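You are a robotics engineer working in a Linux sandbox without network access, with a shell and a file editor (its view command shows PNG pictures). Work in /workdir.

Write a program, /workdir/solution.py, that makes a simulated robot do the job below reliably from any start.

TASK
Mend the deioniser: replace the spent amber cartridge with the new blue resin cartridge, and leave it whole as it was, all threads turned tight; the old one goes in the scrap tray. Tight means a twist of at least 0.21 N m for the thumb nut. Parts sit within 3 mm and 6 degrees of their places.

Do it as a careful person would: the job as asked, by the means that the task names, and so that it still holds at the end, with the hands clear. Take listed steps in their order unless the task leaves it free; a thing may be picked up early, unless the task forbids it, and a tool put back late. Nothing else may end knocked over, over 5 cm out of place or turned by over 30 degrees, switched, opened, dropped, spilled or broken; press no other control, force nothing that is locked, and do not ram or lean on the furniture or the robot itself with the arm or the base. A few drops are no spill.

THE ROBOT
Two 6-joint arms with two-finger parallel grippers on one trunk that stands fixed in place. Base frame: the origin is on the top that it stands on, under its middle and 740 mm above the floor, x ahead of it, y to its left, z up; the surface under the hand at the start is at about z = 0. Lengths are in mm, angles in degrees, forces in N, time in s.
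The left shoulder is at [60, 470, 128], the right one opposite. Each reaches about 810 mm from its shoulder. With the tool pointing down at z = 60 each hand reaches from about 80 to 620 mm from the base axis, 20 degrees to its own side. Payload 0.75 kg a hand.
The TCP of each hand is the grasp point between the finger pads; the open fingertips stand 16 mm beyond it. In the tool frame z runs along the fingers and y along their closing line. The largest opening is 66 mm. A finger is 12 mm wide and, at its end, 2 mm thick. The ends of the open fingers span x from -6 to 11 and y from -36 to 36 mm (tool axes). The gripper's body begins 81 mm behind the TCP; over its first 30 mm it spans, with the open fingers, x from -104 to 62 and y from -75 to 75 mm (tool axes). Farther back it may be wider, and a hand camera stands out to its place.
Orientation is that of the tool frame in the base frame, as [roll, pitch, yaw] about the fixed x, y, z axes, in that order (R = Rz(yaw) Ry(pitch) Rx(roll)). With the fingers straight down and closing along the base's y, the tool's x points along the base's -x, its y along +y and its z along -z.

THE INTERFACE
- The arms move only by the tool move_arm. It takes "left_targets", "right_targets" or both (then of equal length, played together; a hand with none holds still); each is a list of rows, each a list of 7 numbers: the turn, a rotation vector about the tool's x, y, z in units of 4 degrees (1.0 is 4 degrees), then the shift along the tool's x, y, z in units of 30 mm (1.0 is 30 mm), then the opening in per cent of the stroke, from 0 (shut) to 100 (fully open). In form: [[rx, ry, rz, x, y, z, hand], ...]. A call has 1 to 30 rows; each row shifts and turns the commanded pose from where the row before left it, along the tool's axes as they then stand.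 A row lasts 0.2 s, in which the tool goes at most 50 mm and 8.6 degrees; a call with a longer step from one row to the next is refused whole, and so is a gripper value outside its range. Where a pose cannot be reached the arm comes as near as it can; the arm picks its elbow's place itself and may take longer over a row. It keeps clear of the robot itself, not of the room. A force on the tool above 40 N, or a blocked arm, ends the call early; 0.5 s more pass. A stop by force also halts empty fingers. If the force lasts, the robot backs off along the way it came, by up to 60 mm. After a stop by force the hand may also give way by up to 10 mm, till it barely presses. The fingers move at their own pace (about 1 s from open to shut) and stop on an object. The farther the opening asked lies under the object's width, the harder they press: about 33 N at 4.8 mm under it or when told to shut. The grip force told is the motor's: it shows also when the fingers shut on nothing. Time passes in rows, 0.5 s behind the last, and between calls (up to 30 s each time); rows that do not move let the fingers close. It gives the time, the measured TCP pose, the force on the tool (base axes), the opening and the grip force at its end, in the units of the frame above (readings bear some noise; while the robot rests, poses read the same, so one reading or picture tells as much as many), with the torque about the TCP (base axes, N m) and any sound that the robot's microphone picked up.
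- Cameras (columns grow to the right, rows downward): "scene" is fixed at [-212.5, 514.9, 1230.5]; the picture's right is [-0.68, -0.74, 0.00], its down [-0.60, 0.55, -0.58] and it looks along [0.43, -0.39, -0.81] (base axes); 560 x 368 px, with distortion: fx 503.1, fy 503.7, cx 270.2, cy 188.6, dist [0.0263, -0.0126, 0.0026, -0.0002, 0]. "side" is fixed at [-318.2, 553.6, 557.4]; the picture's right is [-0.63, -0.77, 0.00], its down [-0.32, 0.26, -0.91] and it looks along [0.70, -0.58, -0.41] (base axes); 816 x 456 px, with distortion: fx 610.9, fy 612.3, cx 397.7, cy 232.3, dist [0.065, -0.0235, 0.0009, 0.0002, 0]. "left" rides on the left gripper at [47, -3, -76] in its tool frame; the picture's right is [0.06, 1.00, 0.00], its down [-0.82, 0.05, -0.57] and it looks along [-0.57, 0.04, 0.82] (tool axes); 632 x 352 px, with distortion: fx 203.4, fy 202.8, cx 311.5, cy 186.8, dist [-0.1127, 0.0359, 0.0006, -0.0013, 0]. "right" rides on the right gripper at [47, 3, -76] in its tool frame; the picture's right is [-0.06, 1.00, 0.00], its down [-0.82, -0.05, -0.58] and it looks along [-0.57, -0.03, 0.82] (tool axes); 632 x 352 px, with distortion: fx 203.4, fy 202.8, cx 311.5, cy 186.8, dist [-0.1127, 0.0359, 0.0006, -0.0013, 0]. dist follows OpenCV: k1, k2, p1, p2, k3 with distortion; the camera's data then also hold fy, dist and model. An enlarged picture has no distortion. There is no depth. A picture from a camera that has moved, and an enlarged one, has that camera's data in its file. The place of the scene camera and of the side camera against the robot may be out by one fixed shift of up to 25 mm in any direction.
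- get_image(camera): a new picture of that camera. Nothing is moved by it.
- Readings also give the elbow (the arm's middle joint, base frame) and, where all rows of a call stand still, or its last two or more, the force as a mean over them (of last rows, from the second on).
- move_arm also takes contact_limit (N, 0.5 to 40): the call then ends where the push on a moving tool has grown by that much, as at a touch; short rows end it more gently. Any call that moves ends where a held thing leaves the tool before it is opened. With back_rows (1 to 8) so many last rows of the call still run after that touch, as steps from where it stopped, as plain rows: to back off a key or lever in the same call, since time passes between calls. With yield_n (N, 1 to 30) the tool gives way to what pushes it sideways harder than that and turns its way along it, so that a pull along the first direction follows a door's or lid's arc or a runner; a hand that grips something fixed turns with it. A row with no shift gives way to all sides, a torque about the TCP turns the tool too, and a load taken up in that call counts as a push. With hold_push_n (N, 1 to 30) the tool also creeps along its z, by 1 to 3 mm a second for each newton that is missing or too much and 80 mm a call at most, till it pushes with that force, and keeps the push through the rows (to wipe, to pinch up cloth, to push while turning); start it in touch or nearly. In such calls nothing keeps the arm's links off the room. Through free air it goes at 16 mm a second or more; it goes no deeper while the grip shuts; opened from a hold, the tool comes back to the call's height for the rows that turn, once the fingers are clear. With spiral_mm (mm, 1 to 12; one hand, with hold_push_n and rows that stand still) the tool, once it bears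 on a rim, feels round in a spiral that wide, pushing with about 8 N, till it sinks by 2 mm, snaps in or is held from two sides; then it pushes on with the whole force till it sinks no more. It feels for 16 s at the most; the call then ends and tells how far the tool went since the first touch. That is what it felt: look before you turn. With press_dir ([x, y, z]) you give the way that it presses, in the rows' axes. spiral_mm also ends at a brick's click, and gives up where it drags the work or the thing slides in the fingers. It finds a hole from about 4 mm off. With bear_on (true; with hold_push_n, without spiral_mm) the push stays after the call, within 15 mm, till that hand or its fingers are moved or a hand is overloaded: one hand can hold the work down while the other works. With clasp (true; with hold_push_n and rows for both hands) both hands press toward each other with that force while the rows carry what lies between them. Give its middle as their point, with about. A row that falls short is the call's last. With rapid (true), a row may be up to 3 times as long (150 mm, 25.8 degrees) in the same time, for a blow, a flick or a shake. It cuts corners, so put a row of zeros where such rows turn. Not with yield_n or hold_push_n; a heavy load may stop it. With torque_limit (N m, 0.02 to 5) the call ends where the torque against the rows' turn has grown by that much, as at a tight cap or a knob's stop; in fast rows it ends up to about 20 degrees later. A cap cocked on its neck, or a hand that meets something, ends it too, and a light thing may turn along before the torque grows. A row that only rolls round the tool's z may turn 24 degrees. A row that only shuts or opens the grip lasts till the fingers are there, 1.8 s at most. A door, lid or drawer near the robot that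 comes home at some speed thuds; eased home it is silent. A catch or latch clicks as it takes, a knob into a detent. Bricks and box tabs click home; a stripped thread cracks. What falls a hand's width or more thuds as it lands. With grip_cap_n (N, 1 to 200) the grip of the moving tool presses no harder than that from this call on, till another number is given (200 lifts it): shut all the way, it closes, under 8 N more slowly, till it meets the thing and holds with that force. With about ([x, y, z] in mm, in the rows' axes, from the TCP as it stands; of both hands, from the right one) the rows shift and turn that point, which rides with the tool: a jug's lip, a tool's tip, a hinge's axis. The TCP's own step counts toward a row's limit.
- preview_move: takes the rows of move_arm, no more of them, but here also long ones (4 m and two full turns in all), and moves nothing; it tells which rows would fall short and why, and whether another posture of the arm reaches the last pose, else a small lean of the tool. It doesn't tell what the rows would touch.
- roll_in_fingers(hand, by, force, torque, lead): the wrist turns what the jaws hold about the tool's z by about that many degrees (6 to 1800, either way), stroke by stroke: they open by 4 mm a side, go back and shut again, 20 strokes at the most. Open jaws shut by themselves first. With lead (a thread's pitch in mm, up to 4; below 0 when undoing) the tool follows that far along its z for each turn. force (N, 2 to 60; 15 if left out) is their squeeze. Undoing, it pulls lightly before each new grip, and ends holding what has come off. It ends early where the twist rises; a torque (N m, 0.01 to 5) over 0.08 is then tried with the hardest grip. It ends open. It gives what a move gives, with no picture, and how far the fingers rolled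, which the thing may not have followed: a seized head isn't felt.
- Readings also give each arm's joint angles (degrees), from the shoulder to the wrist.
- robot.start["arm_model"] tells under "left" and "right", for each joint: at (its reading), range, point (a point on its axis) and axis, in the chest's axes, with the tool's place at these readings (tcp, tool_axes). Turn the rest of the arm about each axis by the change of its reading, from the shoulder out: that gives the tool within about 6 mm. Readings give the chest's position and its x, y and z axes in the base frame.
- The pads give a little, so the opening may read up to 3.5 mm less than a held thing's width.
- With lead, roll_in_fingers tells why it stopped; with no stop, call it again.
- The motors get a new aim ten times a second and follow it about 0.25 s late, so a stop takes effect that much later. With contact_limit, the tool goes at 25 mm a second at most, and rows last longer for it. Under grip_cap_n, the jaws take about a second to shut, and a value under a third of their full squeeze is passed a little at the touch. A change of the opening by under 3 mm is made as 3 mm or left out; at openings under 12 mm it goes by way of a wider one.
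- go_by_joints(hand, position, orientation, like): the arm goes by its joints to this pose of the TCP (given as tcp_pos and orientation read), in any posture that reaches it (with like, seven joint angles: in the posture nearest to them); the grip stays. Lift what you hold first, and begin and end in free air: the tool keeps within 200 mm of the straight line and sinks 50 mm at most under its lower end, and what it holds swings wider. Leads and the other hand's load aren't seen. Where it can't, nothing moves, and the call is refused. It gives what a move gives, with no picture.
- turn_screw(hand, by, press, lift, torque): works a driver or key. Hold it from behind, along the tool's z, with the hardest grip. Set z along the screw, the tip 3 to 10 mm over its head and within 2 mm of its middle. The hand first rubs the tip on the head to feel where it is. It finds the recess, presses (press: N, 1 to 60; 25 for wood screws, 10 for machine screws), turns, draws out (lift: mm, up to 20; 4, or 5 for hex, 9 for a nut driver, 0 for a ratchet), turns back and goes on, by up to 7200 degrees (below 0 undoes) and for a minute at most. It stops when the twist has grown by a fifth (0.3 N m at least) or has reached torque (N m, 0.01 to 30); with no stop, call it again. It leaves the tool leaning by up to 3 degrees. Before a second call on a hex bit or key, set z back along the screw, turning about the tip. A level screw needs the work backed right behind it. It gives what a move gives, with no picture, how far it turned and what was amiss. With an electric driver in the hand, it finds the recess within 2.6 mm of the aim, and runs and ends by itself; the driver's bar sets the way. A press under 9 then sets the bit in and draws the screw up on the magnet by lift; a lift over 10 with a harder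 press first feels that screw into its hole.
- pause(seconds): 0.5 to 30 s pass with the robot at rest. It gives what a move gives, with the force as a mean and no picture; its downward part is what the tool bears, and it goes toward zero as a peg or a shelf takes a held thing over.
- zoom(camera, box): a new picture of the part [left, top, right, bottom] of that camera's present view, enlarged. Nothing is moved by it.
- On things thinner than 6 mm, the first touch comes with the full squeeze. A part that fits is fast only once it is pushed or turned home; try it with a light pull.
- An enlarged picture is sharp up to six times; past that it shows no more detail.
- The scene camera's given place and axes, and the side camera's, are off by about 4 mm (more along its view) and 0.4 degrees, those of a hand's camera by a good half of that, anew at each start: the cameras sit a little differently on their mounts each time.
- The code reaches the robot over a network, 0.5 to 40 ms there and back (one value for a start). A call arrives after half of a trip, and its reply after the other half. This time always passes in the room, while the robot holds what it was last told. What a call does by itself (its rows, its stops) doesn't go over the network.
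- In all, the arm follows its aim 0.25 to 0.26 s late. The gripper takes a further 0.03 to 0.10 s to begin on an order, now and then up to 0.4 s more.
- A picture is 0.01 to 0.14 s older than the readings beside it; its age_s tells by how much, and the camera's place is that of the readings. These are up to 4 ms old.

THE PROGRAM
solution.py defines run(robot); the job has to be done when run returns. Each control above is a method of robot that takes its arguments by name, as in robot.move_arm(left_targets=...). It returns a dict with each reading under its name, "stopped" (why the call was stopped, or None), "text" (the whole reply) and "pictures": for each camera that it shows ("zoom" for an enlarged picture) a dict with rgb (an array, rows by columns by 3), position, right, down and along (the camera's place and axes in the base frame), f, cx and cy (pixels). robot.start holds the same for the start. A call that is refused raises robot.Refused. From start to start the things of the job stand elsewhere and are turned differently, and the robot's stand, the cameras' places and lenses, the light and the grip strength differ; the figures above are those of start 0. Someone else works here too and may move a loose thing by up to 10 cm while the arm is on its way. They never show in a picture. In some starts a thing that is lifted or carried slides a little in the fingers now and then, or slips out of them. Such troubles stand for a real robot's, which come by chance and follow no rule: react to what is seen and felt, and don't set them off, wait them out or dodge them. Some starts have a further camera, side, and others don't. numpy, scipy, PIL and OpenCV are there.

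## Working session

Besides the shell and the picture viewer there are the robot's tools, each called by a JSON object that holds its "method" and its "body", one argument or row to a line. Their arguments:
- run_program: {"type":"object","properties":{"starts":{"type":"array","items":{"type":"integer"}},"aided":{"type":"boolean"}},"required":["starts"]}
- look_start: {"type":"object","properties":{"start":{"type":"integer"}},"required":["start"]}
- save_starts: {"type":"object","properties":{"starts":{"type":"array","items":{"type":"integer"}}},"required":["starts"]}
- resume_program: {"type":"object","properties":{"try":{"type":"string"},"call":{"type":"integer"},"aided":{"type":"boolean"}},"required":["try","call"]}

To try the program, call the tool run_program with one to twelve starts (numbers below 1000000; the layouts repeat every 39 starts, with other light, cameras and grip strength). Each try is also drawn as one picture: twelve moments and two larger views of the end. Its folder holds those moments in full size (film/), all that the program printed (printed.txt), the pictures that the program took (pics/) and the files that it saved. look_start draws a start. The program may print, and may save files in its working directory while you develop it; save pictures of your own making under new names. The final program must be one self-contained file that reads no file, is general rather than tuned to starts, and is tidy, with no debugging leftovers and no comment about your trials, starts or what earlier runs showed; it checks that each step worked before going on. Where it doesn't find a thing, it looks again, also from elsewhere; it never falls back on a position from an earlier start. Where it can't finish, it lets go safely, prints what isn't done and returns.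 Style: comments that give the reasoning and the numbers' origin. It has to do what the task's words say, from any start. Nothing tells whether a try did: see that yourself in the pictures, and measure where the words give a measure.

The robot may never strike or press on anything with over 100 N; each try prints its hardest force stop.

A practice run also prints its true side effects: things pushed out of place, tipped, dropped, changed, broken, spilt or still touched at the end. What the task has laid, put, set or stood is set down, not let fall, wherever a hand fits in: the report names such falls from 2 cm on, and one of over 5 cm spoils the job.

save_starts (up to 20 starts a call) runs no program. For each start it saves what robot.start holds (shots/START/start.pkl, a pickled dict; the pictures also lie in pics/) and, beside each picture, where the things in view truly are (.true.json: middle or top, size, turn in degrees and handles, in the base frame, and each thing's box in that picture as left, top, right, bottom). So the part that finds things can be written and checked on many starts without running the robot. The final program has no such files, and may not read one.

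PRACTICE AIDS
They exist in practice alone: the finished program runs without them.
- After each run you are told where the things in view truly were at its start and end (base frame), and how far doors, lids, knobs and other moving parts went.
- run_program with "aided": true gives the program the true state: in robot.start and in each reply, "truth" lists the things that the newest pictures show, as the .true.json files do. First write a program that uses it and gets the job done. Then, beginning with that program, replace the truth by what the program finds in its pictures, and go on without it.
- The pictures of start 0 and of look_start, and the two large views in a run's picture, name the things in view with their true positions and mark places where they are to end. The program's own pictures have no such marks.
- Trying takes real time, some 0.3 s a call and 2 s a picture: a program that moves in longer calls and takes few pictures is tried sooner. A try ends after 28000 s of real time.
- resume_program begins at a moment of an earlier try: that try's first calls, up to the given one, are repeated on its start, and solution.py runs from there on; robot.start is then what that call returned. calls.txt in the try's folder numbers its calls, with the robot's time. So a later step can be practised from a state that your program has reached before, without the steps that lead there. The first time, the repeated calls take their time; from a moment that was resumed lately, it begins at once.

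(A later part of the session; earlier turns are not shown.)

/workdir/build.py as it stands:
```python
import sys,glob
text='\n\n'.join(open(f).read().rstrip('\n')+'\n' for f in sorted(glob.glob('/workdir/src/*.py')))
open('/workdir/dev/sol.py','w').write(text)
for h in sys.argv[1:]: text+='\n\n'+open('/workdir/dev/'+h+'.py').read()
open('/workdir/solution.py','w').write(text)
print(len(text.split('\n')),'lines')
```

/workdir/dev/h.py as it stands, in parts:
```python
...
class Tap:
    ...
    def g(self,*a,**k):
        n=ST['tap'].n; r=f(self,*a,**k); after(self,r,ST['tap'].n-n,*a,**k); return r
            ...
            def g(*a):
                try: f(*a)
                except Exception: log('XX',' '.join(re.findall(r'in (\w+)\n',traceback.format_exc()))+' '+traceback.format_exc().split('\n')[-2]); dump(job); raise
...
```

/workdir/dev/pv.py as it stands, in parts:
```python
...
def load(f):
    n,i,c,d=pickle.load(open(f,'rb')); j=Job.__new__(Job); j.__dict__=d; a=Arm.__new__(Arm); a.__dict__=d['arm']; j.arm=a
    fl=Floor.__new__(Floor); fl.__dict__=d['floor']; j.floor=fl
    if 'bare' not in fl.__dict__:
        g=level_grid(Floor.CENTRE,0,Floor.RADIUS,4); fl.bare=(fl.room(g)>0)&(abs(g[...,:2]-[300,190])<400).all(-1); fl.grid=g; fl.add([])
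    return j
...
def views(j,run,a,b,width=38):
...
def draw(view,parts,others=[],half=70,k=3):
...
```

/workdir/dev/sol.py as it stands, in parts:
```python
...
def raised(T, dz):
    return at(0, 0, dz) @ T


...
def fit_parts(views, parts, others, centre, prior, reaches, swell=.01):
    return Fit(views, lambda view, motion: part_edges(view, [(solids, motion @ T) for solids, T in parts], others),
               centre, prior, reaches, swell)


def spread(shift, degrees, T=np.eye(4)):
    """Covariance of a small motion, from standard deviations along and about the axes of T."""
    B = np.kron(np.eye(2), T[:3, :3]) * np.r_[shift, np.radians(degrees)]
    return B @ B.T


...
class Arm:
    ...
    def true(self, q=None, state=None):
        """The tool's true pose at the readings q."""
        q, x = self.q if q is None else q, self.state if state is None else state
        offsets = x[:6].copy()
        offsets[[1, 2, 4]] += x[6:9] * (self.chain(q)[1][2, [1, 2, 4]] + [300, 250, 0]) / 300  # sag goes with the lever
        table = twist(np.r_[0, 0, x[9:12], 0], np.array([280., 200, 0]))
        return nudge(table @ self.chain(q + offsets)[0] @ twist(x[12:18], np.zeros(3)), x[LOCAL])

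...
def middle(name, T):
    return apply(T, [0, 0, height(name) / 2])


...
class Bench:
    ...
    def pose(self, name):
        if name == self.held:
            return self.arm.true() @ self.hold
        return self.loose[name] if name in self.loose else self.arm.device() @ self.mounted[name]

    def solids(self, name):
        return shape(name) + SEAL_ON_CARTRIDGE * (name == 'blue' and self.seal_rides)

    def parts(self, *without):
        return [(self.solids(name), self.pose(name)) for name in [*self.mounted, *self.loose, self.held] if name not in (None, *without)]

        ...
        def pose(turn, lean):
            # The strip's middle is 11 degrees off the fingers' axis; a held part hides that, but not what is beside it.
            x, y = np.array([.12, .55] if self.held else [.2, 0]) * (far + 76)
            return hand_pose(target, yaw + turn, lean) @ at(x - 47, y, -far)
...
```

```bash
cd /workdir && cat src/f_job.py; cat dev/h.py; cat dev/t14.py
```

```text
# ---------------------------------------------------------------- the job

# Where to aim, try after try, if a part seems to land on a rim: in tool axes, as multiples of the part's
# aim. The second is meant to miss; it shows how high the rim is, better than the arm's calibration does.
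MISSES = [(0, 0), (0, 6), (0, 0), (2, 0), (-2, 0), (0, 2), (0, -2), (2, 2), (-2, -2), (2, -2), (-2, 2)]
LEAD = 1.25  # the pitch of the M8 rods
NUT_FREE = HOME['nut 1'][2, 3] + 6 * LEAD  # a nut has six turns of thread; here it only rests on its rod
SWEEP = 135  # a stroke rolls the wrist from this reading to its opposite
TIGHT = .27  # the 0.21 N m asked for, and twice the noise of a reading
STIFFNESS = .011  # the most that a seated nut's twist grows per degree


class Job(Handler):

    def __init__(self, robot):
        super().__init__(robot)
        self.idle = []  # torque readings while a nut runs freely: the wrist's own friction

    # -- fitting

    def home(self, name):
        return self.pose('blue') @ at(0, 0, SHOULDER_OF_CARTRIDGE) if name == 'seal' else self.arm.device() @ HOME[name]

    def astray(self, name, T):
        """How far a pose is beside a part's place, seen from above."""
        return norm(gap(T, self.home(name))[:2])

    def fit_over(self, name, roll=None):
        """Bring the held part over its place and a few mm onto or into it."""
        arm, grip = self.arm, grip_of(name)
        nut = kind(name) == 'nut'
        depth = ROD_TOP - NUT_FREE if nut else 7

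        def goal(roll):
            poses = tool_poses(name, raised(self.home(name), grip.way - depth), self.hold)[:1 if name == 'head' else None]
            return self.choose(name, poses, depth + 18, roll, NEIGHBOURS[kind(name)])
        highest = -np.inf
        for miss in MISSES:
            over = raised(goal(roll), depth + 16)
            roll = self.posture(over)[6]
            # The part hides its own place, so the look is taken from a little to the side.
            aside = [at(0, 55), at(0, -55)] if name == 'head' else [at(4 if name == 'seal' else -12, 0)]
            self.travel(next((over @ P for P in aside if self.reaches(over @ P) and self.clearance(over @ P, arm.width) > 12), over))
            views = arm.look(self.pose(name)[:3, 3])
            if not self.check_hold(views) or name == 'seal' and abs(slant(self.hold)) > 6:  # it swings if it meets the rim
                raise Trouble(f'the {name} is not held as it was')
            if name == 'seal' and not self.locate('blue', views):
                self.seek('blue')
                roll = None  # the light may be better from the side where it was found
                continue
            if name != 'seal' and not self.sight(views):
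                if not self.seek_base():
                    raise Trouble('the deioniser was not found again')
                continue
            T = goal(roll) @ at(*np.multiply(miss, grip.aim))
            start = arm.above(raised(T, depth - 1.5), 6.5)  # the plunge is an arc; it has to be true just past the chamfers
            yaw = .3 if name == 'head' else 5  # 0.3 degrees is 0.5 mm at a rod
            arm.glide(start)
            if not arm.settle(start, self.hold[:3, 3], grip.aim, yaw, 8):
                arm.settle(start, self.hold[:3, 3], 1.6 * grip.aim, 1.6 * yaw, 8)
            way = arm.true()[2, 3] - T[2, 3]
            sunk = arm.plunge(way + 2 * nut, 4, 4) > way - depth / 2 or arm.true()[2, 3] < highest - .6 * depth
            if sunk and self.astray(name, self.pose(name)) < 3.5:  # it can also slide down beside the rim
                return
            highest = max(highest, arm.true()[2, 3])
            arm.glide(raised(arm.true(), 12), 4)
        raise Trouble(f'the {name} does not go onto its place')

    def press_home(self, name):
        """Lower the held part till it bears; tells how far above its place that is."""
        arm, z = self.arm, self.home(name)[2, 3]
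        if self.pose(name)[2, 3] > z + 6:
            arm.glide(raised(arm.true(), z + 4 - self.pose(name)[2, 3]), 3, free=False)
        arm.plunge(self.pose(name)[2, 3] - z + 4, 3, 5)
        return self.pose(name)[2, 3] - z

    def seated(self, name, views=None):
        """Look whether a part is in its place: within 2.5 mm and 4 degrees, a little less than is allowed.

        One picture from above tells the height only to 2 mm or so; that is given 3.5.
        """
        if not self.perched(name, views):
            return False
        off = gap(self.pose(name), self.home(name))
        return norm(off[:2]) < 2.5 and abs(off[2]) < 3.5 and norm(off[3:]) < np.radians(4)

    def put_on(self, name):
        self.pick(name)
        for _ in range(3):
            self.fit_over(name)
            if self.press_home(name) < 3.5:
                break
            self.arm.glide(raised(self.arm.true(), self.home(name)[2, 3] + grip_of(name).way + 8 - self.pose(name)[2, 3]), 4, free=False)
        else:
            raise Trouble(f'the {name} sticks above its place')
        self.mounted[name] = HOME[name]
        self.let_go(name)
        if not self.seated(name):
            raise Trouble(f'the {name} is not in its place')

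    def sealed(self):
        """Look whether the seal lies round the blue cartridge's spigot. It need not be right down: the head does that."""
        self.seal_rides, self.loose['seal'] = False, self.home('seal')
        views = self.arm.look(self.home('seal')[:3, 3])
        T = self.examine('seal', views, [2, 2, 4], [5, 5, 1]) if self.locate('blue', views) else None
        if T is not None and self.astray('seal', T) < 3.5:
            self.seal_rides = True
            del self.loose['seal']
        return self.seal_rides

    def move_seal(self):
        if self.seal_rides and self.sealed():
            return
        self.pick('seal')
        self.fit_over('seal')
        if self.press_home('seal') > 3.5:
            raise Trouble('the seal is cocked on the spigot')
        self.let_go('seal')
        if not self.sealed():
            raise Trouble('the seal is not on the blue cartridge')

    # -- the old cartridge

    def in_tray(self):
        """The place on the tray's floor that is nearest to the shoulder and 10 mm clear of the walls."""
        T = self.pose('tray')
        return T @ at(*np.clip(apply(inv(T), self.arm.shoulder)[:2], [-12, -37], [12, 37]), 4)

    def scrap(self):
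        arm = self.arm
        if not self.held:
            self.seek('tray')
        place = self.in_tray()[:3, 3]
        T = at(*place, arm.bearing(place))
        # A far tray is reached by leaning the hand, with 85 mm to spare for clearing its wall.
        lean = next((lean for lean in range(0, 35, 5) if arm.headroom(T @ inv(usual_hold('amber', lean))) > 85), 35)
        self.pick('amber', lean)
        for _ in range(3):
            self.travel(raised(self.choose('amber', tool_poses('amber', self.in_tray(), self.hold), 40), 40))
            if self.locate('tray'):
                break
            self.seek('tray')
        self.set_down(self.in_tray(), 40)
        if not self.locate('amber') or (abs(apply(inv(self.pose('tray')), self.pose('amber')[:3, 3])[:2]) > [30, 55]).any():
            raise Trouble('the amber cartridge is not in the tray')

    # -- the nuts

    def turn(self, name, degrees, **options):
        """Turn the gripped nut clockwise and follow its thread; tells why that was stopped, if it was."""
        arm, before = self.arm, self.arm.q[5]
        stopped = arm.roll(degrees, LEAD * degrees / 360, **options)
        self.mounted[name] = raised(self.mounted[name], LEAD * (arm.q[5] - before) / (2 * np.pi))
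        return stopped

    def stroke(self, name, degrees, force, **options):
        """Grip and turn in two halves; easing off between them keeps the hand from dragging the deioniser."""
        self.close_on(name, force)
        for _ in range(2):
            stopped = self.turn(name, degrees / 2, **options)
            if stopped:
                return False
            self.idle.append(abs(self.arm.torque))
            self.arm.relax()
        return True

    def wind_back(self, name, degrees):
        """Open, roll the wrist back to that reading, and follow the nut up or down.

        Each stroke leaves the soft wrist a little askew, so the hand is also set straight over the rod again.
        """
        arm = self.arm
        arm.grip(GRIPS['nut'].opening)
        arm.roll(np.degrees(arm.q[5]) - degrees)
        arm.settle(hand_pose(self.pose(name)[:3, 3] + [0, 0, GRIPS['nut'].above], heading(arm.true())), PADS, 2.5, 10, 3, 1.5)

    def unscrew(self, name):
        arm = self.arm
        self.approach(name, roll=-SWEEP)
        for count in range(14):  # eight strokes, unless the fingers slip
            self.stroke(name, np.degrees(arm.q[5]) - SWEEP, GRIPS['nut'].force if count else 200)
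            if self.mounted[name][2, 3] > NUT_FREE + .5:
                self.mounted[name][2, 3] = NUT_FREE
                hold = inv(arm.true()) @ self.pose(name)
                if arm.plunge(-6, 3, 8) > 4.5:
                    break
                arm.relax()
            self.wind_back(name, -SWEEP)
        else:
            raise Trouble(f'the {name} does not come off')
        self.take(name, hold)
        arm.cov = arm.loosened(1.5, .7)
        arm.glide(raised(arm.true(), 12))
        self.check_hold()

    def take_off(self, name):
        if name in self.mounted and kind(name) == 'nut':
            self.unscrew(name)
        self.pick(name)
        self.park()

    def run_down(self, name):
        """Screw a nut on as far as it was. It is not tightened yet: one nut alone would tip the head."""
        arm = self.arm
        if name in self.mounted:  # an attempt that failed may have left it askew on the thread
            self.unscrew(name)
        self.pick(name)
        self.fit_over(name, SWEEP)
        self.held, self.mounted[name] = None, raised(HOME[name], 6 * LEAD)
        for count in itertools.count():
            left = (self.mounted[name][2, 3] - HOME[name][2, 3]) / LEAD * 360 - 20  # the last 20 degrees are the tightening
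            sweep = np.degrees(arm.q[5]) + SWEEP
            runs = self.stroke(name, min(left, sweep), GRIPS['nut'].force, torque_limit=.15)
            if count == 0 and self.astray(name, arm.true() @ self.hold) > 4 and arm.plunge(-6, 3, 8) > 4.5:
                self.take(name, self.hold)
                raise Trouble(f'the {name} has walked off its rod')
            if not runs or left < sweep + 10:
                break
            self.wind_back(name, SWEEP)
        self.let_go(name)
        arm.cov = arm.loosened(1.5, .7)
        if not self.seated(name):
            raise Trouble(f'the {name} is not screwed down')

    def tighten(self, name):
        """Turn a nut in ever smaller steps till two of three readings show it tight; tells how far that was."""
        arm, friction, turned = self.arm, np.median(self.idle), 0
        for _ in range(5):
            self.approach(name, roll=SWEEP)
            self.close_on(name, 200)
            start, twists = arm.true()[:2, 3], [0, 0, TIGHT - .04]
            # Slipping fingers creep off the nut sideways; then, and at the end of the roll, the grip is taken anew.
            while np.degrees(arm.q[5]) > -SWEEP and norm(arm.true()[:2, 3] - start) < 2.5 and self.holding(name):
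                step = np.clip((TIGHT - twists[-1]) / STIFFNESS + 2, 4, 15)
                self.turn(name, step)
                turned += step
                twists.append(arm.torque - friction)
                if np.median(twists[-3:]) >= TIGHT:
                    self.turn(name, 15)  # for good measure; the pads slip long before a steel thread strips
                    self.let_go(name)
                    return turned
            self.let_go(name)
        raise Trouble(f'the {name} does not get tight')

    def tighten_both(self):
        """Tighten the nuts in turn, till one is found still tight after the other was done."""
        self.tighten('nut 2')
        for name in ('nut 1', 'nut 2') * 2:
            if self.tighten(name) < 25:
                return
        raise Trouble('the nuts do not stay tight')

    # -- all of it

    def inspect(self):
        """Look at the deioniser from both sides, and leave the hand high above it."""
        arm, wrong = self.arm, [name for name in self.mounted if kind(name) in ('blue', 'head', 'nut')]
        for side in (90, -90, 45, -135):
            self.travel(self.viewpoint(apply(arm.device(), [0, 0, 100]), 130, heading(arm.device()) + side))
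            views = arm.look()
            wrong = [name for name in wrong if not self.seated(name, views)]
            if not wrong:
                return
        raise Trouble('not seen in place: ' + ', '.join(wrong))

    def steps(self):
        return ([('find the things', self.survey)]
                + [(f'take off the {name}', self.take_off, name) for name in ('nut 1', 'nut 2', 'sleeve 1', 'sleeve 2', 'head')]
                + [('move the seal to the blue cartridge', self.move_seal), ('stand the amber cartridge in the tray', self.scrap)]
                + [('put in the blue cartridge', self.put_on, 'blue'), ('make sure of its seal', self.move_seal)]
                + [(f'put on the {name}', self.put_on, name) for name in ('head', 'sleeve 1', 'sleeve 2')]
                + [(f'screw on the {name}', self.run_down, name) for name in ('nut 1', 'nut 2')]
                + [('tighten the nuts', self.tighten_both), ('check the deioniser', self.inspect)])

    def attempt(self, text, step, *args):
        """Do a step, up to six times; each step takes up its work where it finds it."""
        for count in range(6):
            try:
                if count:
                    self.recover(count > 1)
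                step(*args)
                return True
            except (Trouble, self.arm.robot.Refused, np.linalg.LinAlgError) as trouble:
                print(f'Trying to {text}: {trouble}.')
        return False

    def recover(self, afresh):
        """Get the hand free after a failure, look for a lost part and move one that is in the way.

        A held part is set down if it is to be taken afresh.
        """
        arm, name = self.arm, self.held
        arm.relax()
        if name:
            arm.grip(0)  # the fingers take a moment to close on the gap that a part has left
        lost = name and not self.holding(name)
        if lost:
            T, self.held = self.pose(name), None
            if norm(gap(T, arm.device() @ HOME[name])[:2]) < 25:
                self.mounted[name] = HOME[name]
            else:
                self.loose[name] = at(*T[:2, 3], 0, heading(T))
        if not self.held:
            arm.grip(max(min(66, arm.width + 18), 36))
        arm.glide(raised(arm.true(), min(45, arm.headroom(arm.true()))), 5, free=False)
        if lost and name == 'seal' and self.astray(name, T) < 25 and self.sealed():
            return
        if lost or self.missing:
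            self.seek(name if lost else self.missing)
        elif name and afresh:
            self.park()
        if self.hindrance:
            name, self.hindrance = self.hindrance, None
            self.take_off(name)

    def withdraw(self):
        """Give up: leave a held part on free table, or else on what is below it, and take the hand clear."""
        arm, self.missing, self.hindrance = self.arm, None, None
        self.attempt('set down what is held', lambda: self.held and self.park())
        if self.held:
            while arm.plunge(20, 3, 5) > 19:
                pass
            self.let_go(self.held)
        arm.grip(max(arm.width, GRIPS['nut'].opening))
        arm.glide(raised(arm.true(), min(60, arm.headroom(arm.true()))))


def run(robot):
    job = Job(robot)
    steps = job.steps()
    while steps and job.attempt(*steps[0]):
        steps.pop(0)
    if steps:
        print('Not done: ' + '; '.join(text for text, *_ in steps) + '.')
        job.attempt('let go', job.withdraw)
    else:
        print('The deioniser is mended.')
import re,pickle,time,traceback,json,os
np.set_printoptions(precision=1,suppress=True,linewidth=200)
CFG=json.load(open('/workdir/dev/cfg.json'))
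K6=np.array([1,1,1,57.3,57.3,57.3])
class Tap:
    def __init__(s,robot,n=0): s.robot=robot; s.n=n; s.start=robot.start; s.Refused=robot.Refused; s.last=robot.start
    def __getattr__(s,n):
        def f(**k):
            s.n+=1; r=getattr(s.robot,n)(**k); s.last=r
            ex=[l for l in r['text'].split('\n') if n=='move_arm' and re.search('sound|hear|click|thud|crack|left the|short',l,re.I)]
            watch(r)
            if r.get('stopped') or ex: log('!!',r.get('stopped'),ex)
            return r
        return f
SEEN={}
def watch(r):
    for t in r.get('truth',[]):
        if t['name'] in ('deioniser base','blue resin cartridge','spent tray','deioniser head','spent amber cartridge'):
            p=np.array(t.get('centre',t.get('top'))); o=SEEN.get(t['name']); SEEN[t['name']]=p
            if o is not None and norm(p-o)>(2.5 if 'base' in t['name'] else 12) and (norm(p[:2]-ST['job'].arm.read[:2,3])>(0 if 'base' in t['name'] else 45) or ST['job'].arm.opening>0 and p[2]<20 and o[2]<20) and (ST['job'].held or '-')[:4] not in t['name']: log('## MOVED',t['name'],o,p,t['yaw'],t.get('tilt'))
LOG=open('log.txt','w'); ST={}
def log(*a):
    print('[%d]'%ST['tap'].n,*a,file=LOG); LOG.flush()
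def wrap_m(cls,name,after):
    f=getattr(cls,name)
    def g(self,*a,**k):
        n=ST['tap'].n; r=f(self,*a,**k); after(self,r,ST['tap'].n-n,*a,**k); return r
    setattr(cls,name,g)
def draw(view,parts,others=[]):
    im=np.clip(view.image@inv(OPPONENT).T*view.grey,0,255).astype(np.uint8)[...,::-1].copy()
    P,*rest=part_edges(view,parts,others)
    if len(P):
        n,o,w=match(view,P,*rest,round(2*view.zoom))
        for p,k,x in zip(view.project(P),w,o): cv2.circle(im,tuple(np.round(p*8).astype(int).tolist()),8,(0,255,0) if k>0 and abs(x)<1.1*view.zoom else (0,0,255),-1,cv2.LINE_AA,3)
    return cv2.resize(im,(632,352))
_fp=fit_parts
def fit_parts(views,parts,others,*a):
    f=_fp(views,parts,others,*a); ST['fit']=(f,views,parts,others); ST.setdefault('fits',[]).append(ST['fit']); return f
def fitinfo(tag):
    f,views,parts,others=ST['fit']; name='f%04d_%s.jpg'%(ST['tap'].n,tag.replace(' ',''))
    if CFG.get('draw',1) or f.score<.6: cv2.imwrite(name,np.hstack([draw(v,[(a,f.motion@b) for a,b in parts],others) for v in views]))
    return '%s %s sc %.2f/%d L%.2f'%(tag,f.step*K6,f.score,f.count,f.least)
_sight=Bench.sight
def sight_(self,*a):
    ST['fits']=[]; D=self.arm.device(); r=_sight(self,*a); fs=ST['fits']
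    ST['fit']=next((f for f in fs if f[0].estimate[0] is self.arm.state),fs[0])
    log('  ',fitinfo('sight'),r,'' if len(fs)==1 else 'first %.2f/%d moved %s'%(fs[0][0].score,fs[0][0].count,(gap(self.arm.device(),D)*K6)[[0,1,5]])); return r
Bench.sight=sight_
_ex=Bench.examine
def ex_(s,name,*a,**k):
    ST['fits']=[]; T0=s.pose(name); r=_ex(s,name,*a,**k); fs=ST['fits']
    ST['fit']=max(fs,key=lambda f:f[0].score*f[0].count) if r is None else min(fs,key=lambda f:norm(f[0].motion@f[2][0][1]-r))
    log('  ',fitinfo('ex '+name),'' if len(fs)==1 else 'of %d first %.2f total %s'%(len(fs),fs[0][0].score,None if r is None else gap(r,T0)[:3])); return r
Bench.examine=ex_
wrap_m(Bench,'search',lambda s,r,n,name,*a,**k: log('  search',name,[(T[:2,3],round(heading(T))) for T in r[:2]]))
TN={'nut':'thumb nut','sleeve':'pressure','seal':'cartridge seal','head':'deioniser head','amber':'amber','blue':'blue','tray':'tray'}
def truth(name,near=None):
    c=[np.array(t.get('centre',t.get('top')),float) for t in ST['tap'].last.get('truth',[]) if name in t['name']]
    return None if not c else c[0] if near is None else min(c,key=lambda p:norm(p-near))
def terr(name):
    j=ST['job']; p=middle(name,j.pose(name)); t=truth(TN[kind(name)],p)
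    return '' if t is None else 'terr %s'%(j.arm.true()[:3,:3].T@(p-t))
def settled(s,r,n,T,point,*a,**k): log('   settle',r,n,apply(T,point)-apply(s.true(),point),(gap(T,s.true())*K6)[3:],terr(ST['job'].held) if ST['job'].held else '')
wrap_m(Arm,'settle',settled)
wrap_m(Arm,'plunge',lambda s,r,n,d,*a,**k: log('   plunge %.1f of %.1f n%d Fz %.1f z %.1f'%(r,d,n,s.push,s.true()[2,3])))
def sent(s,r,n,aims,*a,**k):
    if CFG.get('q')==2 and ST['job'].held: j=ST['job']; log('      send dev',apply(inv(s.device()),j.pose(j.held)[:3,3]),'F',np.array(s.reply['left_wrist_force']),'%.1f'%s.push,'lag',np.degrees(aims[-1]-s.q-s.sag(s.q)).round(2).tolist(),'q',np.degrees(s.q).round(2).tolist())
wrap_m(Arm,'send',sent)
def dev(s): return apply(inv(s.device()),s.true()[:3,3])
wrap_m(Arm,'grip',lambda s,r,n,o,f=None: log('   grip',o,f,'w',s.width,s.reply['left_gripper_force'],'dev',dev(s)) if o==0 else None)
wrap_m(Arm,'roll',lambda s,r,n,d,*a,**k: log('   roll %d q7 %.1f M %.2f F %s dev %s'%(d,np.degrees(s.q[5]),s.torque,np.array(s.reply['left_wrist_force']),dev(s)),r or '',np.degrees(s.q[:5]).round(2).tolist() if CFG.get('q') else '') if s.opening==0 or CFG.get('q') else None)
wrap_m(Bench,'travel',lambda s,r,n,T: log(' travel',T[:3,3],'roll %d r %d err'%(s.posture(T)[6],s.arm.radius(T[:3,3])),gap(T,s.arm.true())*K6))
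wrap_m(Job,'seated',lambda s,r,n,name,*a: log('  seated',name,r,(gap(s.mounted[name],HOME[name])*K6)))
wrap_m(Job,'seek',lambda s,r,n,name: log('  SOUGHT',name,s.pose(name)[:3,3],name in s.mounted))
wrap_m(Job,'press_home',lambda s,r,n,name: log('  press_home %.1f'%r))
wrap_m(Job,'tighten',lambda s,r,n,name: log('  tighten',name,r,'friction %.3f'%np.median(s.idle)))
wrap_m(Job,'check_hold',lambda s,r,n,*a: log('  hold',s.held,s.hold[:3,3],s.hold[:2,2]*57.3,r))
_follow=Arm.follow
def follow_(s,path,free=True):
    j=ST['job']; d=CFG.get('drop')
    if d and j.held==d[0][0] and ST.get('step',0)>=d[0][1] and len(path)>d[0][2]+2 and norm(gap(path[-1],path[0])[:3])>70:
        k=d.pop(0)[2]; q=s.q; aims=[]
        for T in path[:k+2]: q=s.aim(T,q); aims.append(s.chain(q+s.sag(q))[0])
        poses=[]
        for T in aims:
            last=poses[-1] if poses else s.command; st=gap(T,last); n=int(max(norm(st[:3])/48,np.degrees(norm(st[3:]))/8.4))+1
            poses+=[nudge(last,st*(i+1)/n) for i in range(n)]
        s.play(poses,[0]*(len(poses)-3)+[min(66,s.width+12)]*3); s.grip(0); log('DROPPED at',j.pose(j.held)[:3,3]); raise Trouble('dropped on purpose')
    return _follow(s,path,free)
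Arm.follow=follow_
def tr(*names):
    r=ST['tap'].get_image(camera='scene'); log('TRUTH',*['%s %s y%d t%s|'%(t['name'][:9],np.array(t.get('centre',t.get('top'))),t['yaw'],t.get('tilt')) for t in r.get('truth',[]) if any(n in t['name'] for n in names)])
def peek(P,rad=60,cams=('scene','side')):
    robot=ST['tap']
    for cam in cams:
        if cam not in ST['cams']: continue
        v=View(robot.get_image(camera=cam)['pictures'][cam]); c=v.project(np.array(P)); k=rad*v.f[0]/norm(P-v.pose[:3,3])
        try: robot.zoom(camera=cam,box=[int(max(0,c[0]-k)),int(max(0,c[1]-k*.6)),int(min(v.size[0],c[0]+k)),int(min(v.size[1],c[1]+k*.6))])
        except robot.Refused: pass
def save(job,i):
    r=job.arm.robot; job.arm.robot=None; rep=job.arm.reply; job.arm.reply={k:v for k,v in rep.items() if k!='pictures'}
    pickle.dump((r.n,i,ST['cams'],job.__dict__|{'arm':job.arm.__dict__|{'whole':None,'w':job.arm.whole.__dict__|{'image':None,'free':None}},'floor':job.floor and job.floor.__dict__}),open('step%02d.pkl'%i,'wb')); job.arm.robot=r
def load(robot,f):
    n,i,ST['cams'],d=pickle.load(open(f,'rb')); ST['tap']=Tap(robot,n); job=Job.__new__(Job); job.__dict__={'seal_rides':False,'idle':[],'missing':None,'hindrance':None}|d; d=job.__dict__
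    a=Arm.__new__(Arm); a.__dict__=d['arm']; a.robot=ST['tap']; job.arm=a
    if 'w' in a.__dict__: a.whole=View.__new__(View); a.whole.__dict__=a.w
    if d['floor']: fl=Floor.__new__(Floor); fl.__dict__=d['floor']; job.floor=fl
    if job.floor and 'bare' not in fl.__dict__:
        g=level_grid(Floor.CENTRE,0,Floor.RADIUS,4); fl.bare=(fl.room(g)>0)&(abs(g[...,:2]-[300,190])<400).all(-1); fl.grid=g; fl.add([])
    return job,i
def dump(job):
    ST['dumps']=ST.get('dumps',0)+1; save(job,100+ST['dumps']); tr('')
def run(robot):
    t0=time.time(); c0=time.process_time()
    if CFG.get('resume'): job,first=load(robot,'/workdir/runs/'+CFG['resume'])
    else: ST['tap']=Tap(robot); ST['cams']=list(robot.start['pictures']); job,first=Job(ST['tap']),0
    ST['job']=job; first=CFG.get('first',first)
    try:
        for i,(text,f,*a) in list(enumerate(job.steps()))[first:CFG.get('last',99)]:
            log('== STEP',i,f.__name__,*a); ST['step']=i
            def g(*a):
                try: f(*a)
                except Exception: log('XX',' '.join(re.findall(r'in (\w+)\n',traceback.format_exc()))+' '+traceback.format_exc().split('\n')[-2]); dump(job); raise
            if not job.attempt(text,g,*a): print('FAILED',text); break
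            save(job,i+1); print('%d@%d'%(i+1,ST['tap'].n),end=' ')
        if 'extra' in globals(): extra(job)
    except Exception: log(traceback.format_exc()); print(traceback.format_exc()[-500:])
    print('real %.0f s cpu %.0f'%(time.time()-t0,time.process_time()-c0))
from pv import *
LEAN=frame(rotation([np.radians(-27),0,0]))
def find_board(views):
    t = np.linspace(.05, .95, 10)
    def border(inset):
        return np.concatenate([np.c_[420 * (t - .5), 0 * t, 0 * t + inset]] + [np.c_[0 * t + side * (210 - inset), 0 * t, 297 * t] for side in (-1, 1)])
    places = level_grid((500, 210), 0, 300, 10)[10:-10].reshape(-1, 1, 3)
    best = 0, None
    for yaw in range(-105, -70, 5):
        T, merit = at(0, 0, 0, yaw) @ LEAN, 0
        for view in views:
            inner, outer = (view.project(places + apply(T, border(inset))) for inset in (6, -10))
            merit += (np.clip(view.sample(inner)[..., 0] - view.sample(outer)[..., 0], -.05, .2) * view.sees(inner) * view.sees(outer)).sum(1)
        if merit.max() > best[0]: best = merit.max(), at(*places[merit.argmax(), 0]) @ T, np.sort(merit[norm(places[:,0]-places[merit.argmax(),0],axis=1)>45])[-1]
    return best
TR={7:(598,295,-90),10:(541,150,-89),16:(569,199,-91),25:(474,270,-90),33:(530,181,-92),35:(547,291,-92),27:(540,142,-84),28:(520,114,-86),20:(553,191,-97),30:(574,202,-88),32:(527,112,-82),38:(570,113,-93)}
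ims=[]
for d in sorted(glob.glob('/workdir/runs/06[14]_*')+glob.glob('/workdir/runs/074_*')):
    run=d.split('/')[-1]; s=int(run.split('start')[1]); j=load(d+'/step01.pkl')
    fs=sorted(f for f in glob.glob(d+'/pics/*left.png')); ns=[int(os.path.basename(f).split('_')[0]) for f in fs]
    V=[v for n,v in views(j,run,1,30,66).items() if v.zoom==1]
    V=[v for v in V if v.pose[2,3]>345][-4:] if 0 else V[2:6]
    t=time.time(); m,T,m2=find_board(V)
    c=T[:3,3]+96.5*unit(T[:3,1]*[1,1,0])
    print(run,s%39,'%.1f %.1f'%(m,m2),c[:2],round(heading(T)),TR.get(s%39,''),'%.1fs'%(time.time()-t))
    f=sorted(glob.glob(d+'/pics/*scene.png'))[0]; v=View(pic(f)); im=cv2.imread(f)
    cv2.polylines(im,[v.project(apply(T,[(-210,0,0),(210,0,0),(210,0,297),(-210,0,297)])).astype(np.int32)],True,(0,0,255),2); ims.append(cv2.resize(im,(280,184)))
while len(ims)%6: ims.append(ims[0]*0)
cv2.imwrite('/workdir/v/g.png',np.vstack([np.hstack(ims[i:i+6]) for i in range(0,len(ims),6)]))
```

```bash
cd /workdir && cat dev/ns.py dev/ed.py dev/pv.py dev/lv.sh && python dev/ns.py 074 | head -40
```

```text
import sys,re,glob
for pat in sys.argv[1:]:
  for d in sorted(glob.glob('/workdir/runs/'+pat+'*')):
    try: L=open(d+'/log.txt').read().split('\n')
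    except: continue
    step=-1
    for i,l in enumerate(L):
        m=re.search(r'== STEP (\d+)',l)
        if m: step=int(m[1])
        if step in (13,14) and 'plunge' in l and i+3<len(L) and 'grip 0 20' in L[i+1] and ' roll ' in L[i+2]:
            s=[x for x in L[max(0,i-4):i] if 'settle' in x][-1]; h=[x for x in L[max(0,i-9):i] if 'hold' in x]
            if not h: continue
            f=lambda x: re.sub(r'\s+',' ',x)
            print(d.split('/')[-1][:3],d.split('start')[1],step,f(h[-1].split('hold nut')[1][2:-5]),f(l.split('plunge')[1]),'|',*[f(x.split('dev')[1]) for x in L[i+1:i+4] if 'dev' in x],*[re.search(r'M (\S+)',x)[1] for x in L[i+2:i+4] if ' M ' in x])
def sub(f,*pairs):
    f='/workdir/src/'+f if '/' not in f else f
    s=open(f).read()
    for a,b in pairs:
        assert s.count(a)==1,(f,a,s.count(a))
        s=s.replace(a,b)
    open(f,'w').write(s)
def between(f,a,b,new):
    f='/workdir/src/'+f if '/' not in f else f
    s=open(f).read(); i=s.index(a); j=s.index(b,i+1) if b else len(s)
    open(f,'w').write(s[:i]+new+s[j:])
import pickle,sys,glob,time,json,os,numpy as np
sys.path.insert(0,'/workdir/dev'); from sol import *
np.set_printoptions(precision=0,suppress=True,linewidth=200)
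def load(f):
    n,i,c,d=pickle.load(open(f,'rb')); j=Job.__new__(Job); j.__dict__=d; a=Arm.__new__(Arm); a.__dict__=d['arm']; j.arm=a
    fl=Floor.__new__(Floor); fl.__dict__=d['floor']; j.floor=fl
    if 'bare' not in fl.__dict__:
        g=level_grid(Floor.CENTRE,0,Floor.RADIUS,4); fl.bare=(fl.room(g)>0)&(abs(g[...,:2]-[300,190])<400).all(-1); fl.grid=g; fl.add([])
    return j
def pic(f):
    p=json.load(open(f[:-3]+'json')); p['rgb']=cv2.imread(f)[...,::-1]; return p
def views(j,run,a,b,width=38):
    arm=j.arm; out={}; whole=None
    for f in sorted(glob.glob(f'/workdir/runs/{run}/pics/*.png')):
        n=int(os.path.basename(f).split('_')[0])
        if not a<=n<=b or 'scene' in f or 'side' in f: continue
        if 'left' in f:
            v=whole=View(pic(f)); read=v.pose@inv(inv(arm.mount)@arm.w['local'])
            P=j.posture(read); q=arm.q.copy()
            for t in np.linspace(0,1,12)[1:]:
                c=j.posture(arm.chain(arm.q)[0])*(1-t)+P*t; q=arm.solve(j.posed(c,c[2]) if t<1 else read,q,lambda q:arm.chain(q)[0])
        elif whole is None: continue
        else: v=View(pic(f),whole.grey); v.zoom=v.f[0]/whole.f[0]
        v.pose=v.local=arm.mount@inv(read)@v.pose; v.q=q; v.width=width; v.hide_fingers(width); arm.placed([v]); out[n]=v
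    return out
def draw(view,parts,others=[],half=70,k=3):
    im=np.clip(view.image@inv(OPPONENT).T*view.grey,0,255).astype(np.uint8)[...,::-1].copy()
    c=view.project(parts[0][1][:3,3]); M=np.array([[k,0,-k*(c[0]-half)],[0,k,-k*(c[1]-half)]])
    im=cv2.warpAffine(im,M,(2*half*k,2*half*k),flags=cv2.INTER_CUBIC)
    P,*rest=part_edges(view,parts,others)
    if len(P):
        n,o,w=match(view,P,*rest,round(2*view.zoom))
        for p,kk,x in zip(view.project(P),w,o): cv2.circle(im,tuple(np.round(M@np.r_[p,1]).astype(int).tolist()),2,(0,255,0) if kk>0 and abs(x)<1.1*view.zoom else (0,0,255),-1,cv2.LINE_AA)
    return im
#!/bin/bash
# lv.sh run from to [exclude-regex]
awk -v a=$2 -v b=$3 '{n=substr($1,2)+0; if ($1 ~ /^\[/) on=(n>=a && n<=b); if(on) print}' /workdir/runs/$1/log.txt | sed 's/  */ /g; s/\[ /[/g; s/ \]/]/g; s/-0\. /0 /g; s/\. / /g; s/\.\]/]/g' | grep -Ev "${4:-^$}" | cut -c1-170
074 105 13  [ 0.3 0. 18.6] [-0. 0.2]  7.7 of 9.7 n4 Fz 8.5 z 149.0 |  [-99.7 0.6 149. ]  [-99.9 0.8 148.9]   [-99.6 1. 148.8]  0.13 0.11
074 105 14  [-0.8 0.1 19.2] [0.4 0. ]  8.5 of 10.4 n5 Fz 9.3 z 149.6 |  [100.4 0.2 149.6]  [100.2 0.3 149.4]   [100.4 0.4 149.2]  0.14 0.11
074 106 13  [-0.9 0.8 22.2] [ 0.4 -0.1]  9.1 of 10.0 n5 Fz 9.9 z 151.6 |  [-97.1 -2.2 151.6]  [-98.4 -4.6 152.8]   [-98. -4.2 153. ]  0.06 0.06
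074 106 13  [ 0.4 0.7 22.9] [ 0.3 -0.3]  6.0 of 9.1 n3 Fz 5.7 z 154.5 |  [-98.7 0.3 154.5]  [-99.2 -0.4 154.7]   [-99. 0.2 155. ]  0.02 0.03
074 107 13  [ 0. -0.1 21.4] [-0.7 -0.2]  8.8 of 10.6 n5 Fz 8.2 z 151.7 |  [-98.9 0.2 151.7]  [-100. -0.3 151.2]   [-99.8 1.1 151.3]  0.10 0.07
074 107 14  [ 0.8 0.3 21.2] [-0.7 -0.8]  8.1 of 10.1 n5 Fz 8.9 z 151.7 |  [ 99.7 -0.1 151.7]  [100.8 -0.2 151.4]   [100. -0.7 151. ]  0.13 0.09
074 108 13  [-1.3 -0.2 22.9] [ 0.5 -0.5]  10.6 of 11.2 n4 Fz 0.7 z 152.0 |  [-98.6 -0.1 152. ]  [-100.5 -0.9 152. ]   [-100.2 1. 152. ]  0.08 0.07
074 108 14  [-0.2 -0.4 20.4] [0.3 0.4]  6.7 of 9.0 n6 Fz 10.9 z 151.2 |  [100.8 -0.2 151.2]  [103. 0.9 155. ]   [103.4 2.2 156.9]  0.05 0.06
074 109 13  [-0.4 0.3 22.2] [ 0.4 -0.4]  9.0 of 10.7 n5 Fz 11.4 z 152.4 |  [-100.4 0.9 152.4]  [-100.4 -0.1 152. ]   [-101.2 0.4 151.8]  0.09 0.08
074 109 14  [ 1.1 0.2 21.8] [ 0.3 -0.2]  9.4 of 11.8 n5 Fz 8.4 z 152.7 |  [ 99.2 -0.2 152.7]  [100.7 0.4 152.3]   [ 99.8 -1. 151.7]  0.09 0.13
074 110 13  [-0.2 0.5 21.1] [ 1. -0.4]  10.5 of 11.8 n6 Fz 7.9 z 150.9 |  [-100.9 -0. 150.9]  [-100.1 -0.3 150.6]   [-100.8 -0.7 150.3]  0.11 0.01
074 110 14  [-2.2 0.1 20.9] [0.7 0.8]  7.4 of 9.5 n7 Fz 10.1 z 151.5 |  [102. -0.1 151.5]  [ 98.9 -0.9 152. ]   [100. 1. 152.4]  0.05 0.09
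074 111 13  [ 0.9 0.9 22.1] [ 0.3 -0.4]  9.3 of 10.9 n6 Fz 9.8 z 152.2 |  [-101.3 1. 152.1]  [-100.2 -0.3 151.8]   [-101.7 -0.1 151.4]  0.16 0.11
074 111 14  [-2.4 1.2 18. ] [18.2 -0.1]  7.9 of 9.8 n7 Fz 8.2 z 148.3 |  [ 97.6 1.3 148.3]  [ 95.9 -0.2 149.7]   [ 93.2 1.1 149. ]  0.04 0.06
074 112 13  [ 1.1 -0.2 20.8] [0.2 0.2]  8.1 of 9.2 n4 Fz 7.5 z 150.5 |  [-101.5 0.2 150.5]  [-99. 0.6 150.4]   [-100.3 -1.4 149.8]  0.11 0.15
074 112 14  [-1.3 -0.3 19.1] [-0. 0.1]  8.7 of 10.4 n6 Fz 7.1 z 149.2 |  [100.5 -0.9 149.2]  [100.2 -0.1 149.1]   [101. -0.4 148.8]  0.12 0.10
074 113 13  [ 0.4 0.8 20.3] [ 0.4 -0.7]  9.9 of 10.6 n5 Fz 7.3 z 149.5 |  [-101.6 0.5 149.5]  [-100.5 0.6 149.4]   [-101. -0.2 149.1]  0.05 0.06
074 113 14  [-0.3 0.7 23.1] [0.2 0.5]  10.1 of 10.1 n4 Fz 2.1 z 151.6 |  [ 99.2 0.9 151.6]  [100.1 0.3 151.5]   [ 99. -0.5 151. ]  0.10 0.12
074 114 13  [ 0.7 0.5 23.8] [ 0.3 -0.2]  10.4 of 10.5 n4 Fz 1.8 z 152.4 |  [-101.5 -0.3 152.4]  [-99.3 0.5 152.1]   [-100. -1.7 151.9]  0.11 0.09
074 114 14  [ 0.4 0.3 20.5] [-0. -0.7]  7.7 of 10.3 n4 Fz 7.8 z 151.6 |  [100. -0. 151.5]  [100.2 -1.4 151.1]   [ 99.4 -0.2 150.6]  0.13 0.07
074 115 13  [-2.5 0.6 24.8] [0.8 0.1]  10.8 of 10.5 n4 Fz -1.7 z 153.1 |  [-98.6 1.9 153.1]  [-101.2 -1.3 153. ]   [-102.1 2. 152.9]  0.09 0.07
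074 116 13  [-1.2 0.5 21.2] [ 0.9 -0.8]  9.4 of 11.2 n6 Fz 8.8 z 151.6 |  [-99.9 0.8 151.6]  [-100.5 0.1 151.3]   [-100.9 1.4 151.2]  0.11 0.09
074 116 14  [-1.6 0.2 24.1] [0.3 0.6]  10.9 of 11.6 n3 Fz -0.7 z 153.3 |  [100.6 1.2 153.3]  [ 99.3 0.7 152.8]   [ 99.8 1.9 152.8]  0.09 0.09
```

```bash
cd /workdir && grep -n "XX" runs/074_start116/log.txt; sed -n '/STEP 8/,/STEP 9/p' runs/074_start116/log.txt | cut -c1-200 | head -80; ls runs/074_start116
```

```text
205:[357] XX g put_on fit_over <run_path>.Trouble: the blue is not held as it was
212:[364] XX g put_on fit_over <run_path>.Trouble: the blue is not held as it was
[342] == STEP 8 put_on blue
[343]  travel [232.8 350.8 117.4] roll -40 r 209 err [ 3.9  1.3  5.   0.3 -0.4 -0.2]
[346]    ex blue [ 0.2 -2.3  0.3 -0.2 -0.1  0. ] sc 0.84/453 L0.82 
[347]    settle True 0 [ 0.1 -1.1  0.2] [-0.1  0.2  0.1] 
[348]    plunge 30.4 of 30.8 n1 Fz -0.6 z 62.7
[350]    grip 0 25 w 38.6 22.7 dev [-124.1 -191.4   62.8]
[352]    ex blue [-0.7 -0.1  0.1 -0.1 -0.2  0. ] sc 0.86/325 L0.84 
[354]    ex blue [-0.1  0.   0.6 -0.2  0.  -0. ] sc 0.86/327 L0.84 
[354]   hold blue [ 1.3 -1.  61.8] [0.1 0.3] True
[355]  travel [330.5 141.2 109.8] roll -42 r 425 err [-5.7 -1.4 -2.6  0.1  0.2 -0.3]
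[357]    ex blue [ 0.   0.  -4.8 -1.1  0.  -0. ] sc 0.22/113 L0.18 of 8 first 0.07 total None
[357]    ex blue [-0.1 -1.2 -3.5 -4.4  0.2 -0. ] sc 0.25/121 L0.21 of 8 first 0.13 total None
[357]   hold blue [ 1.3 -1.  61.8] [0.1 0.3] False
[357] XX g put_on fit_over <run_path>.Trouble: the blue is not held as it was
[358] TRUTH deioniser [338. 153.  67.] y-121 t0| carbon ca [368. 203.  64.] y-121 t0| cartridge [368. 203.  95.] y-121 t0| blue resi [344. 168.  74.] y-61 t2| cartridge [344. 167. 105.] y-94 t2| fine 
[360]    grip 0 None w 37.7 22.1 dev [ -4.1   5.  112.5]
[362]  travel [330.5 141.2 109.8] roll -42 r 425 err [-2.7 -4.5 -2.5 -0.2  0.1 -0.2]
[364]    ex blue [ 0.   0.  -4.8 -1.1 -0.  -0. ] sc 0.21/109 L0.17 of 8 first 0.07 total None
[364]    ex blue [-0.   0.3 -3.4 -1.8 -0.  -0. ] sc 0.18/97 L0.16 of 8 first 0.14 total None
[364]   hold blue [ 1.3 -1.  61.8] [0.1 0.3] False
[364] XX g put_on fit_over <run_path>.Trouble: the blue is not held as it was
[365] TRUTH deioniser [338. 153.  67.] y-121 t0| carbon ca [369. 203.  64.] y-120 t0| cartridge [369. 203.  95.] y-121 t0| blue resi [341. 171.  74.] y-61 t3| cartridge [340. 170. 105.] y-94 t3| fine 
[367]    grip 0 None w 37.7 22.3 dev [ -4.7   0.7 112.4]
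[369]  travel [285.2 373.2  81.8] roll -36 r 245 err [ 0.8 -2.7 -0.1  0.2  0.1 -0.1]
[370]    ex blue [ 0.   0.  -5.  -1.3 -0.7 -0. ] sc 0.23/92 L0.19 of 8 first 0.04 total None
[370]    ex blue [-0.3  0.4 -3.1 -1.7 -1.1 -0. ] sc 0.20/80 L0.16 of 8 first 0.14 total None
[370]   hold blue [ 1.3 -1.  61.8] [0.1 0.3] False
[371]    plunge 0.2 of 26.1 n1 Fz 18.8 z 81.7
[375]  travel [286.3 373.8 117.4] roll -36 r 245 err [ 0.2  1.1  1.1  0.2  0.1 -0.2]
[378]    ex blue [ 1.2  3.6  0.2 -0.1 -0.1  0. ] sc 0.87/352 L0.80 of 9 first 0.11 total [-9.7 14.5  0.2]
[380]    settle True 1 [-0.7  0.2 -0.2] [ 0.5 -0.   0.2] 
[382]    plunge 31.0 of 31.1 n2 Fz 1.6 z 62.4
[384]    grip 0 25 w 38.9 22.5 dev [-177.  -174.1   62.2]
[386]    ex blue [-0.  -0.5  0.1 -0.  -0.2 -0. ] sc 0.81/313 L0.78 
[388]    ex blue [-0.2 -0.   0.4 -0.2 -0.2  0. ] sc 0.88/339 L0.86 
[388]   hold blue [ 5.7  0.3 61.4] [-0.7 -1.1] True
[389]  travel [328.  137.8 109.4] roll -70 r 426 err [ 2.2  0.   0.6 -0.1 -0.1 -0.3]
[391]    ex blue [-0.2  0.1 -1.3  0.4  0.6  0. ] sc 0.86/431 L0.82 
[391]   hold blue [ 5.8 -0.4 62.7] [-0.7 -0.4] True
[391]    sight [-0.1 -0.3 -0.2 -0.1  0.  -0. ] sc 0.76/279 L0.62 True 
[392]    settle True 0 [-0.5  0.1 -1. ] [-0.3  0.2  0.3] terr [-14.3  -1.    0.6]
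[396]    plunge 12.5 of 13.0 n4 Fz -1.0 z 88.3
[400]    plunge 3.1 of 7.6 n4 Fz 11.2 z 85.1
[400]   press_home 0.5
[405]    sight [-0.3  0.1  0.2 -0.  -0.   0. ] sc 0.87/922 L0.84 True 
[405]    ex blue [-0.1  0.1  0.9  0.  -0.  -0. ] sc 0.90/402 L0.87 
[405]   seated blue True [-0.1 -0.1  0.9  0.   0.  -0. ]
[405] == STEP 9 move_seal
calls.txt
f0298_exblue.jpg
f0312_exblue.jpg
f0325_examber.jpg
f0329_extray.jpg
f0357_exblue.jpg
f0364_exblue.jpg
f0370_exblue.jpg
film
film.png
log.txt
pics
printed.txt
solution.py
step01.pkl
step02.pkl
step03.pkl
step04.pkl
step05.pkl
step06.pkl
step07.pkl
step08.pkl
step09.pkl
step10.pkl
step101.pkl
step102.pkl
step11.pkl
step12.pkl
step13.pkl
step14.pkl
step15.pkl
step16.pkl
step17.pkl
```

View /workdir/runs/074_start116/f0357_exblue.jpg

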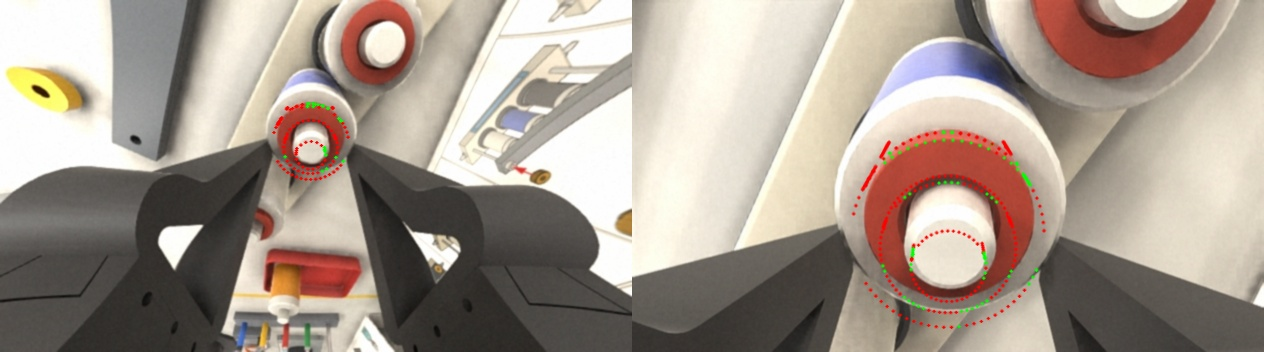

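```bash
cd /workdir && grep -n "TRUTH" runs/074_start116/log.txt | cut -c1-900; sed -n 352,372p runs/074_start116/calls.txt | cut -c1-250
```

```text
206:[358] TRUTH deioniser [338. 153.  67.] y-121 t0| carbon ca [368. 203.  64.] y-121 t0| cartridge [368. 203.  95.] y-121 t0| blue resi [344. 168.  74.] y-61 t2| cartridge [344. 167. 105.] y-94 t2| fine filt [308. 104.  64.] y-121 t0| cartridge [308. 104.  95.] y-121 t0| deioniser [231. 215.   8.] y-119 t0| pressure  [442. 358.   5.] y-103 t0| pressure  [150. 238.   5.] y-135 t0| thumb nut [360. 357.   8.] y148 t0| thumb nut [128. 166.   8.] y115 t0| spent amb [319. -75.  46.] y-99 t0| spent tra [354. -93.   4.] y-98 tNone| leaflet [570. 113. 133.] y-93 t0| scrap tra [354. -93.  12.] y-98 t0|
213:[365] TRUTH deioniser [338. 153.  67.] y-121 t0| carbon ca [369. 203.  64.] y-120 t0| cartridge [369. 203.  95.] y-121 t0| blue resi [341. 171.  74.] y-61 t3| cartridge [340. 170. 105.] y-94 t3| fine filt [308. 104.  64.] y-121 t0| cartridge [308. 104.  95.] y-121 t0| deioniser [231. 215.   8.] y-119 t0| pressure  [442. 358.   5.] y-103 t0| pressure  [150. 238.   5.] y-135 t0| thumb nut [360. 357.   8.] y148 t0| thumb nut [128. 166.   8.] y115 t0| spent amb [319. -75.  46.] y-99 t0| spent tra [354. -93.   4.] y-98 tNone| leaflet [570. 113. 133.] y-93 t0| scrap tra [354. -93.  12.] y-98 t0|
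352 455.1 s zoom
353 456.9 s move_arm
354 456.9 s zoom
355 461.0 s move_arm
356 461.0 s get_image
357 461.0 s zoom
358 464.3 s get_image
359 465.1 s move_arm
360 466.2 s move_arm
361 468.5 s move_arm
362 469.8 s move_arm
363 469.8 s get_image
364 469.8 s zoom
365 473.2 s get_image
366 473.9 s move_arm
367 475.0 s move_arm
368 477.6 s move_arm
369 481.5 s move_arm
370 481.5 s zoom
371 484.8 s move_arm
372 485.5 s move_arm
```

```bash
cd /workdir && python build.py h >/dev/null; cat > dev/t15.py <<'E'
from pv import *
np.set_printoptions(precision=1)
run='074_start116'
j=load(f'/workdir/runs/{run}/step101.pkl'); arm=j.arm
V=list(views(j,run,356,357,38).values())
T=j.pose('blue'); print(j.hold[:3,3], j.seal_rides)
ims=[]
for dz in (8,12,17,20,22,28):
  for sh,dg in (([.15, .3, 3], [.7, 1.5, 1]),([2, .4, 3], [.7, 8, 1])):
    P=raised(T,-dz)
    prior=spread(sh,dg,arm.true())
    f=fit_parts(V,[(j.solids('blue'),P)],j.parts('blue'),middle('blue',P),prior,(9,6,4,2,2),.25)
    print(dz,f.score,f.count,(inv(arm.true())@f.motion@P)[:3,3],f.step*[1,1,1,57,57,57])
  ims.append(draw(V[1],[(j.solids('blue'),P)],j.parts('blue'),half=170,k=1))
cv2.imwrite('/workdir/v/g.png',np.hstack(ims))
E
cd dev && python t15.py
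```

```text
[ 1.3 -1.  61.8] True
8 0 0 [ 1.3 -1.1 69.8] [0. 0. 0. 0. 0. 0.]
8 0 0 [ 1.3 -1.1 69.8] [0. 0. 0. 0. 0. 0.]Traceback (most recent call last):
  File "/workdir/dev/t15.py", line 14, in <module>
    ims.append(draw(V[1],[(j.solids('blue'),P)],j.parts('blue'),half=170,k=1))
                    ~^^^
IndexError: list index out of range
```

```bash
cd /workdir && ls runs/074_start116/pics | sed -n 60,110p | tr '\n' ' '; grep -c get_image runs/074_start116/calls.txt; awk '$1<=357 && ($4=="get_image"||$4=="zoom")' runs/074_start116/calls.txt | wc -l
```

```text
273_left.png 274_zoom.json 274_zoom.png 281_zoom.json 281_zoom.png 283_zoom.json 283_zoom.png 285_zoom.json 285_zoom.png 295_left.json 295_left.png 296_zoom.json 296_zoom.png 303_left.json 303_left.png 304_zoom.json 304_zoom.png 306_left.json 306_left.png 307_zoom.json 307_zoom.png 310_left.json 310_left.png 311_zoom.json 311_zoom.png 321_left.json 321_left.png 322_zoom.json 322_zoom.png 332_zoom.json 332_zoom.png 334_zoom.json 334_zoom.png 336_left.json 336_left.png 337_zoom.json 337_zoom.png 350_left.json 350_left.png 351_zoom.json 351_zoom.png 355_left.json 355_left.png 358_left.json 358_left.png 359_zoom.json 359_zoom.png 365_zoom.json 365_zoom.png 367_zoom.json 367_zoom.png 54
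61
```

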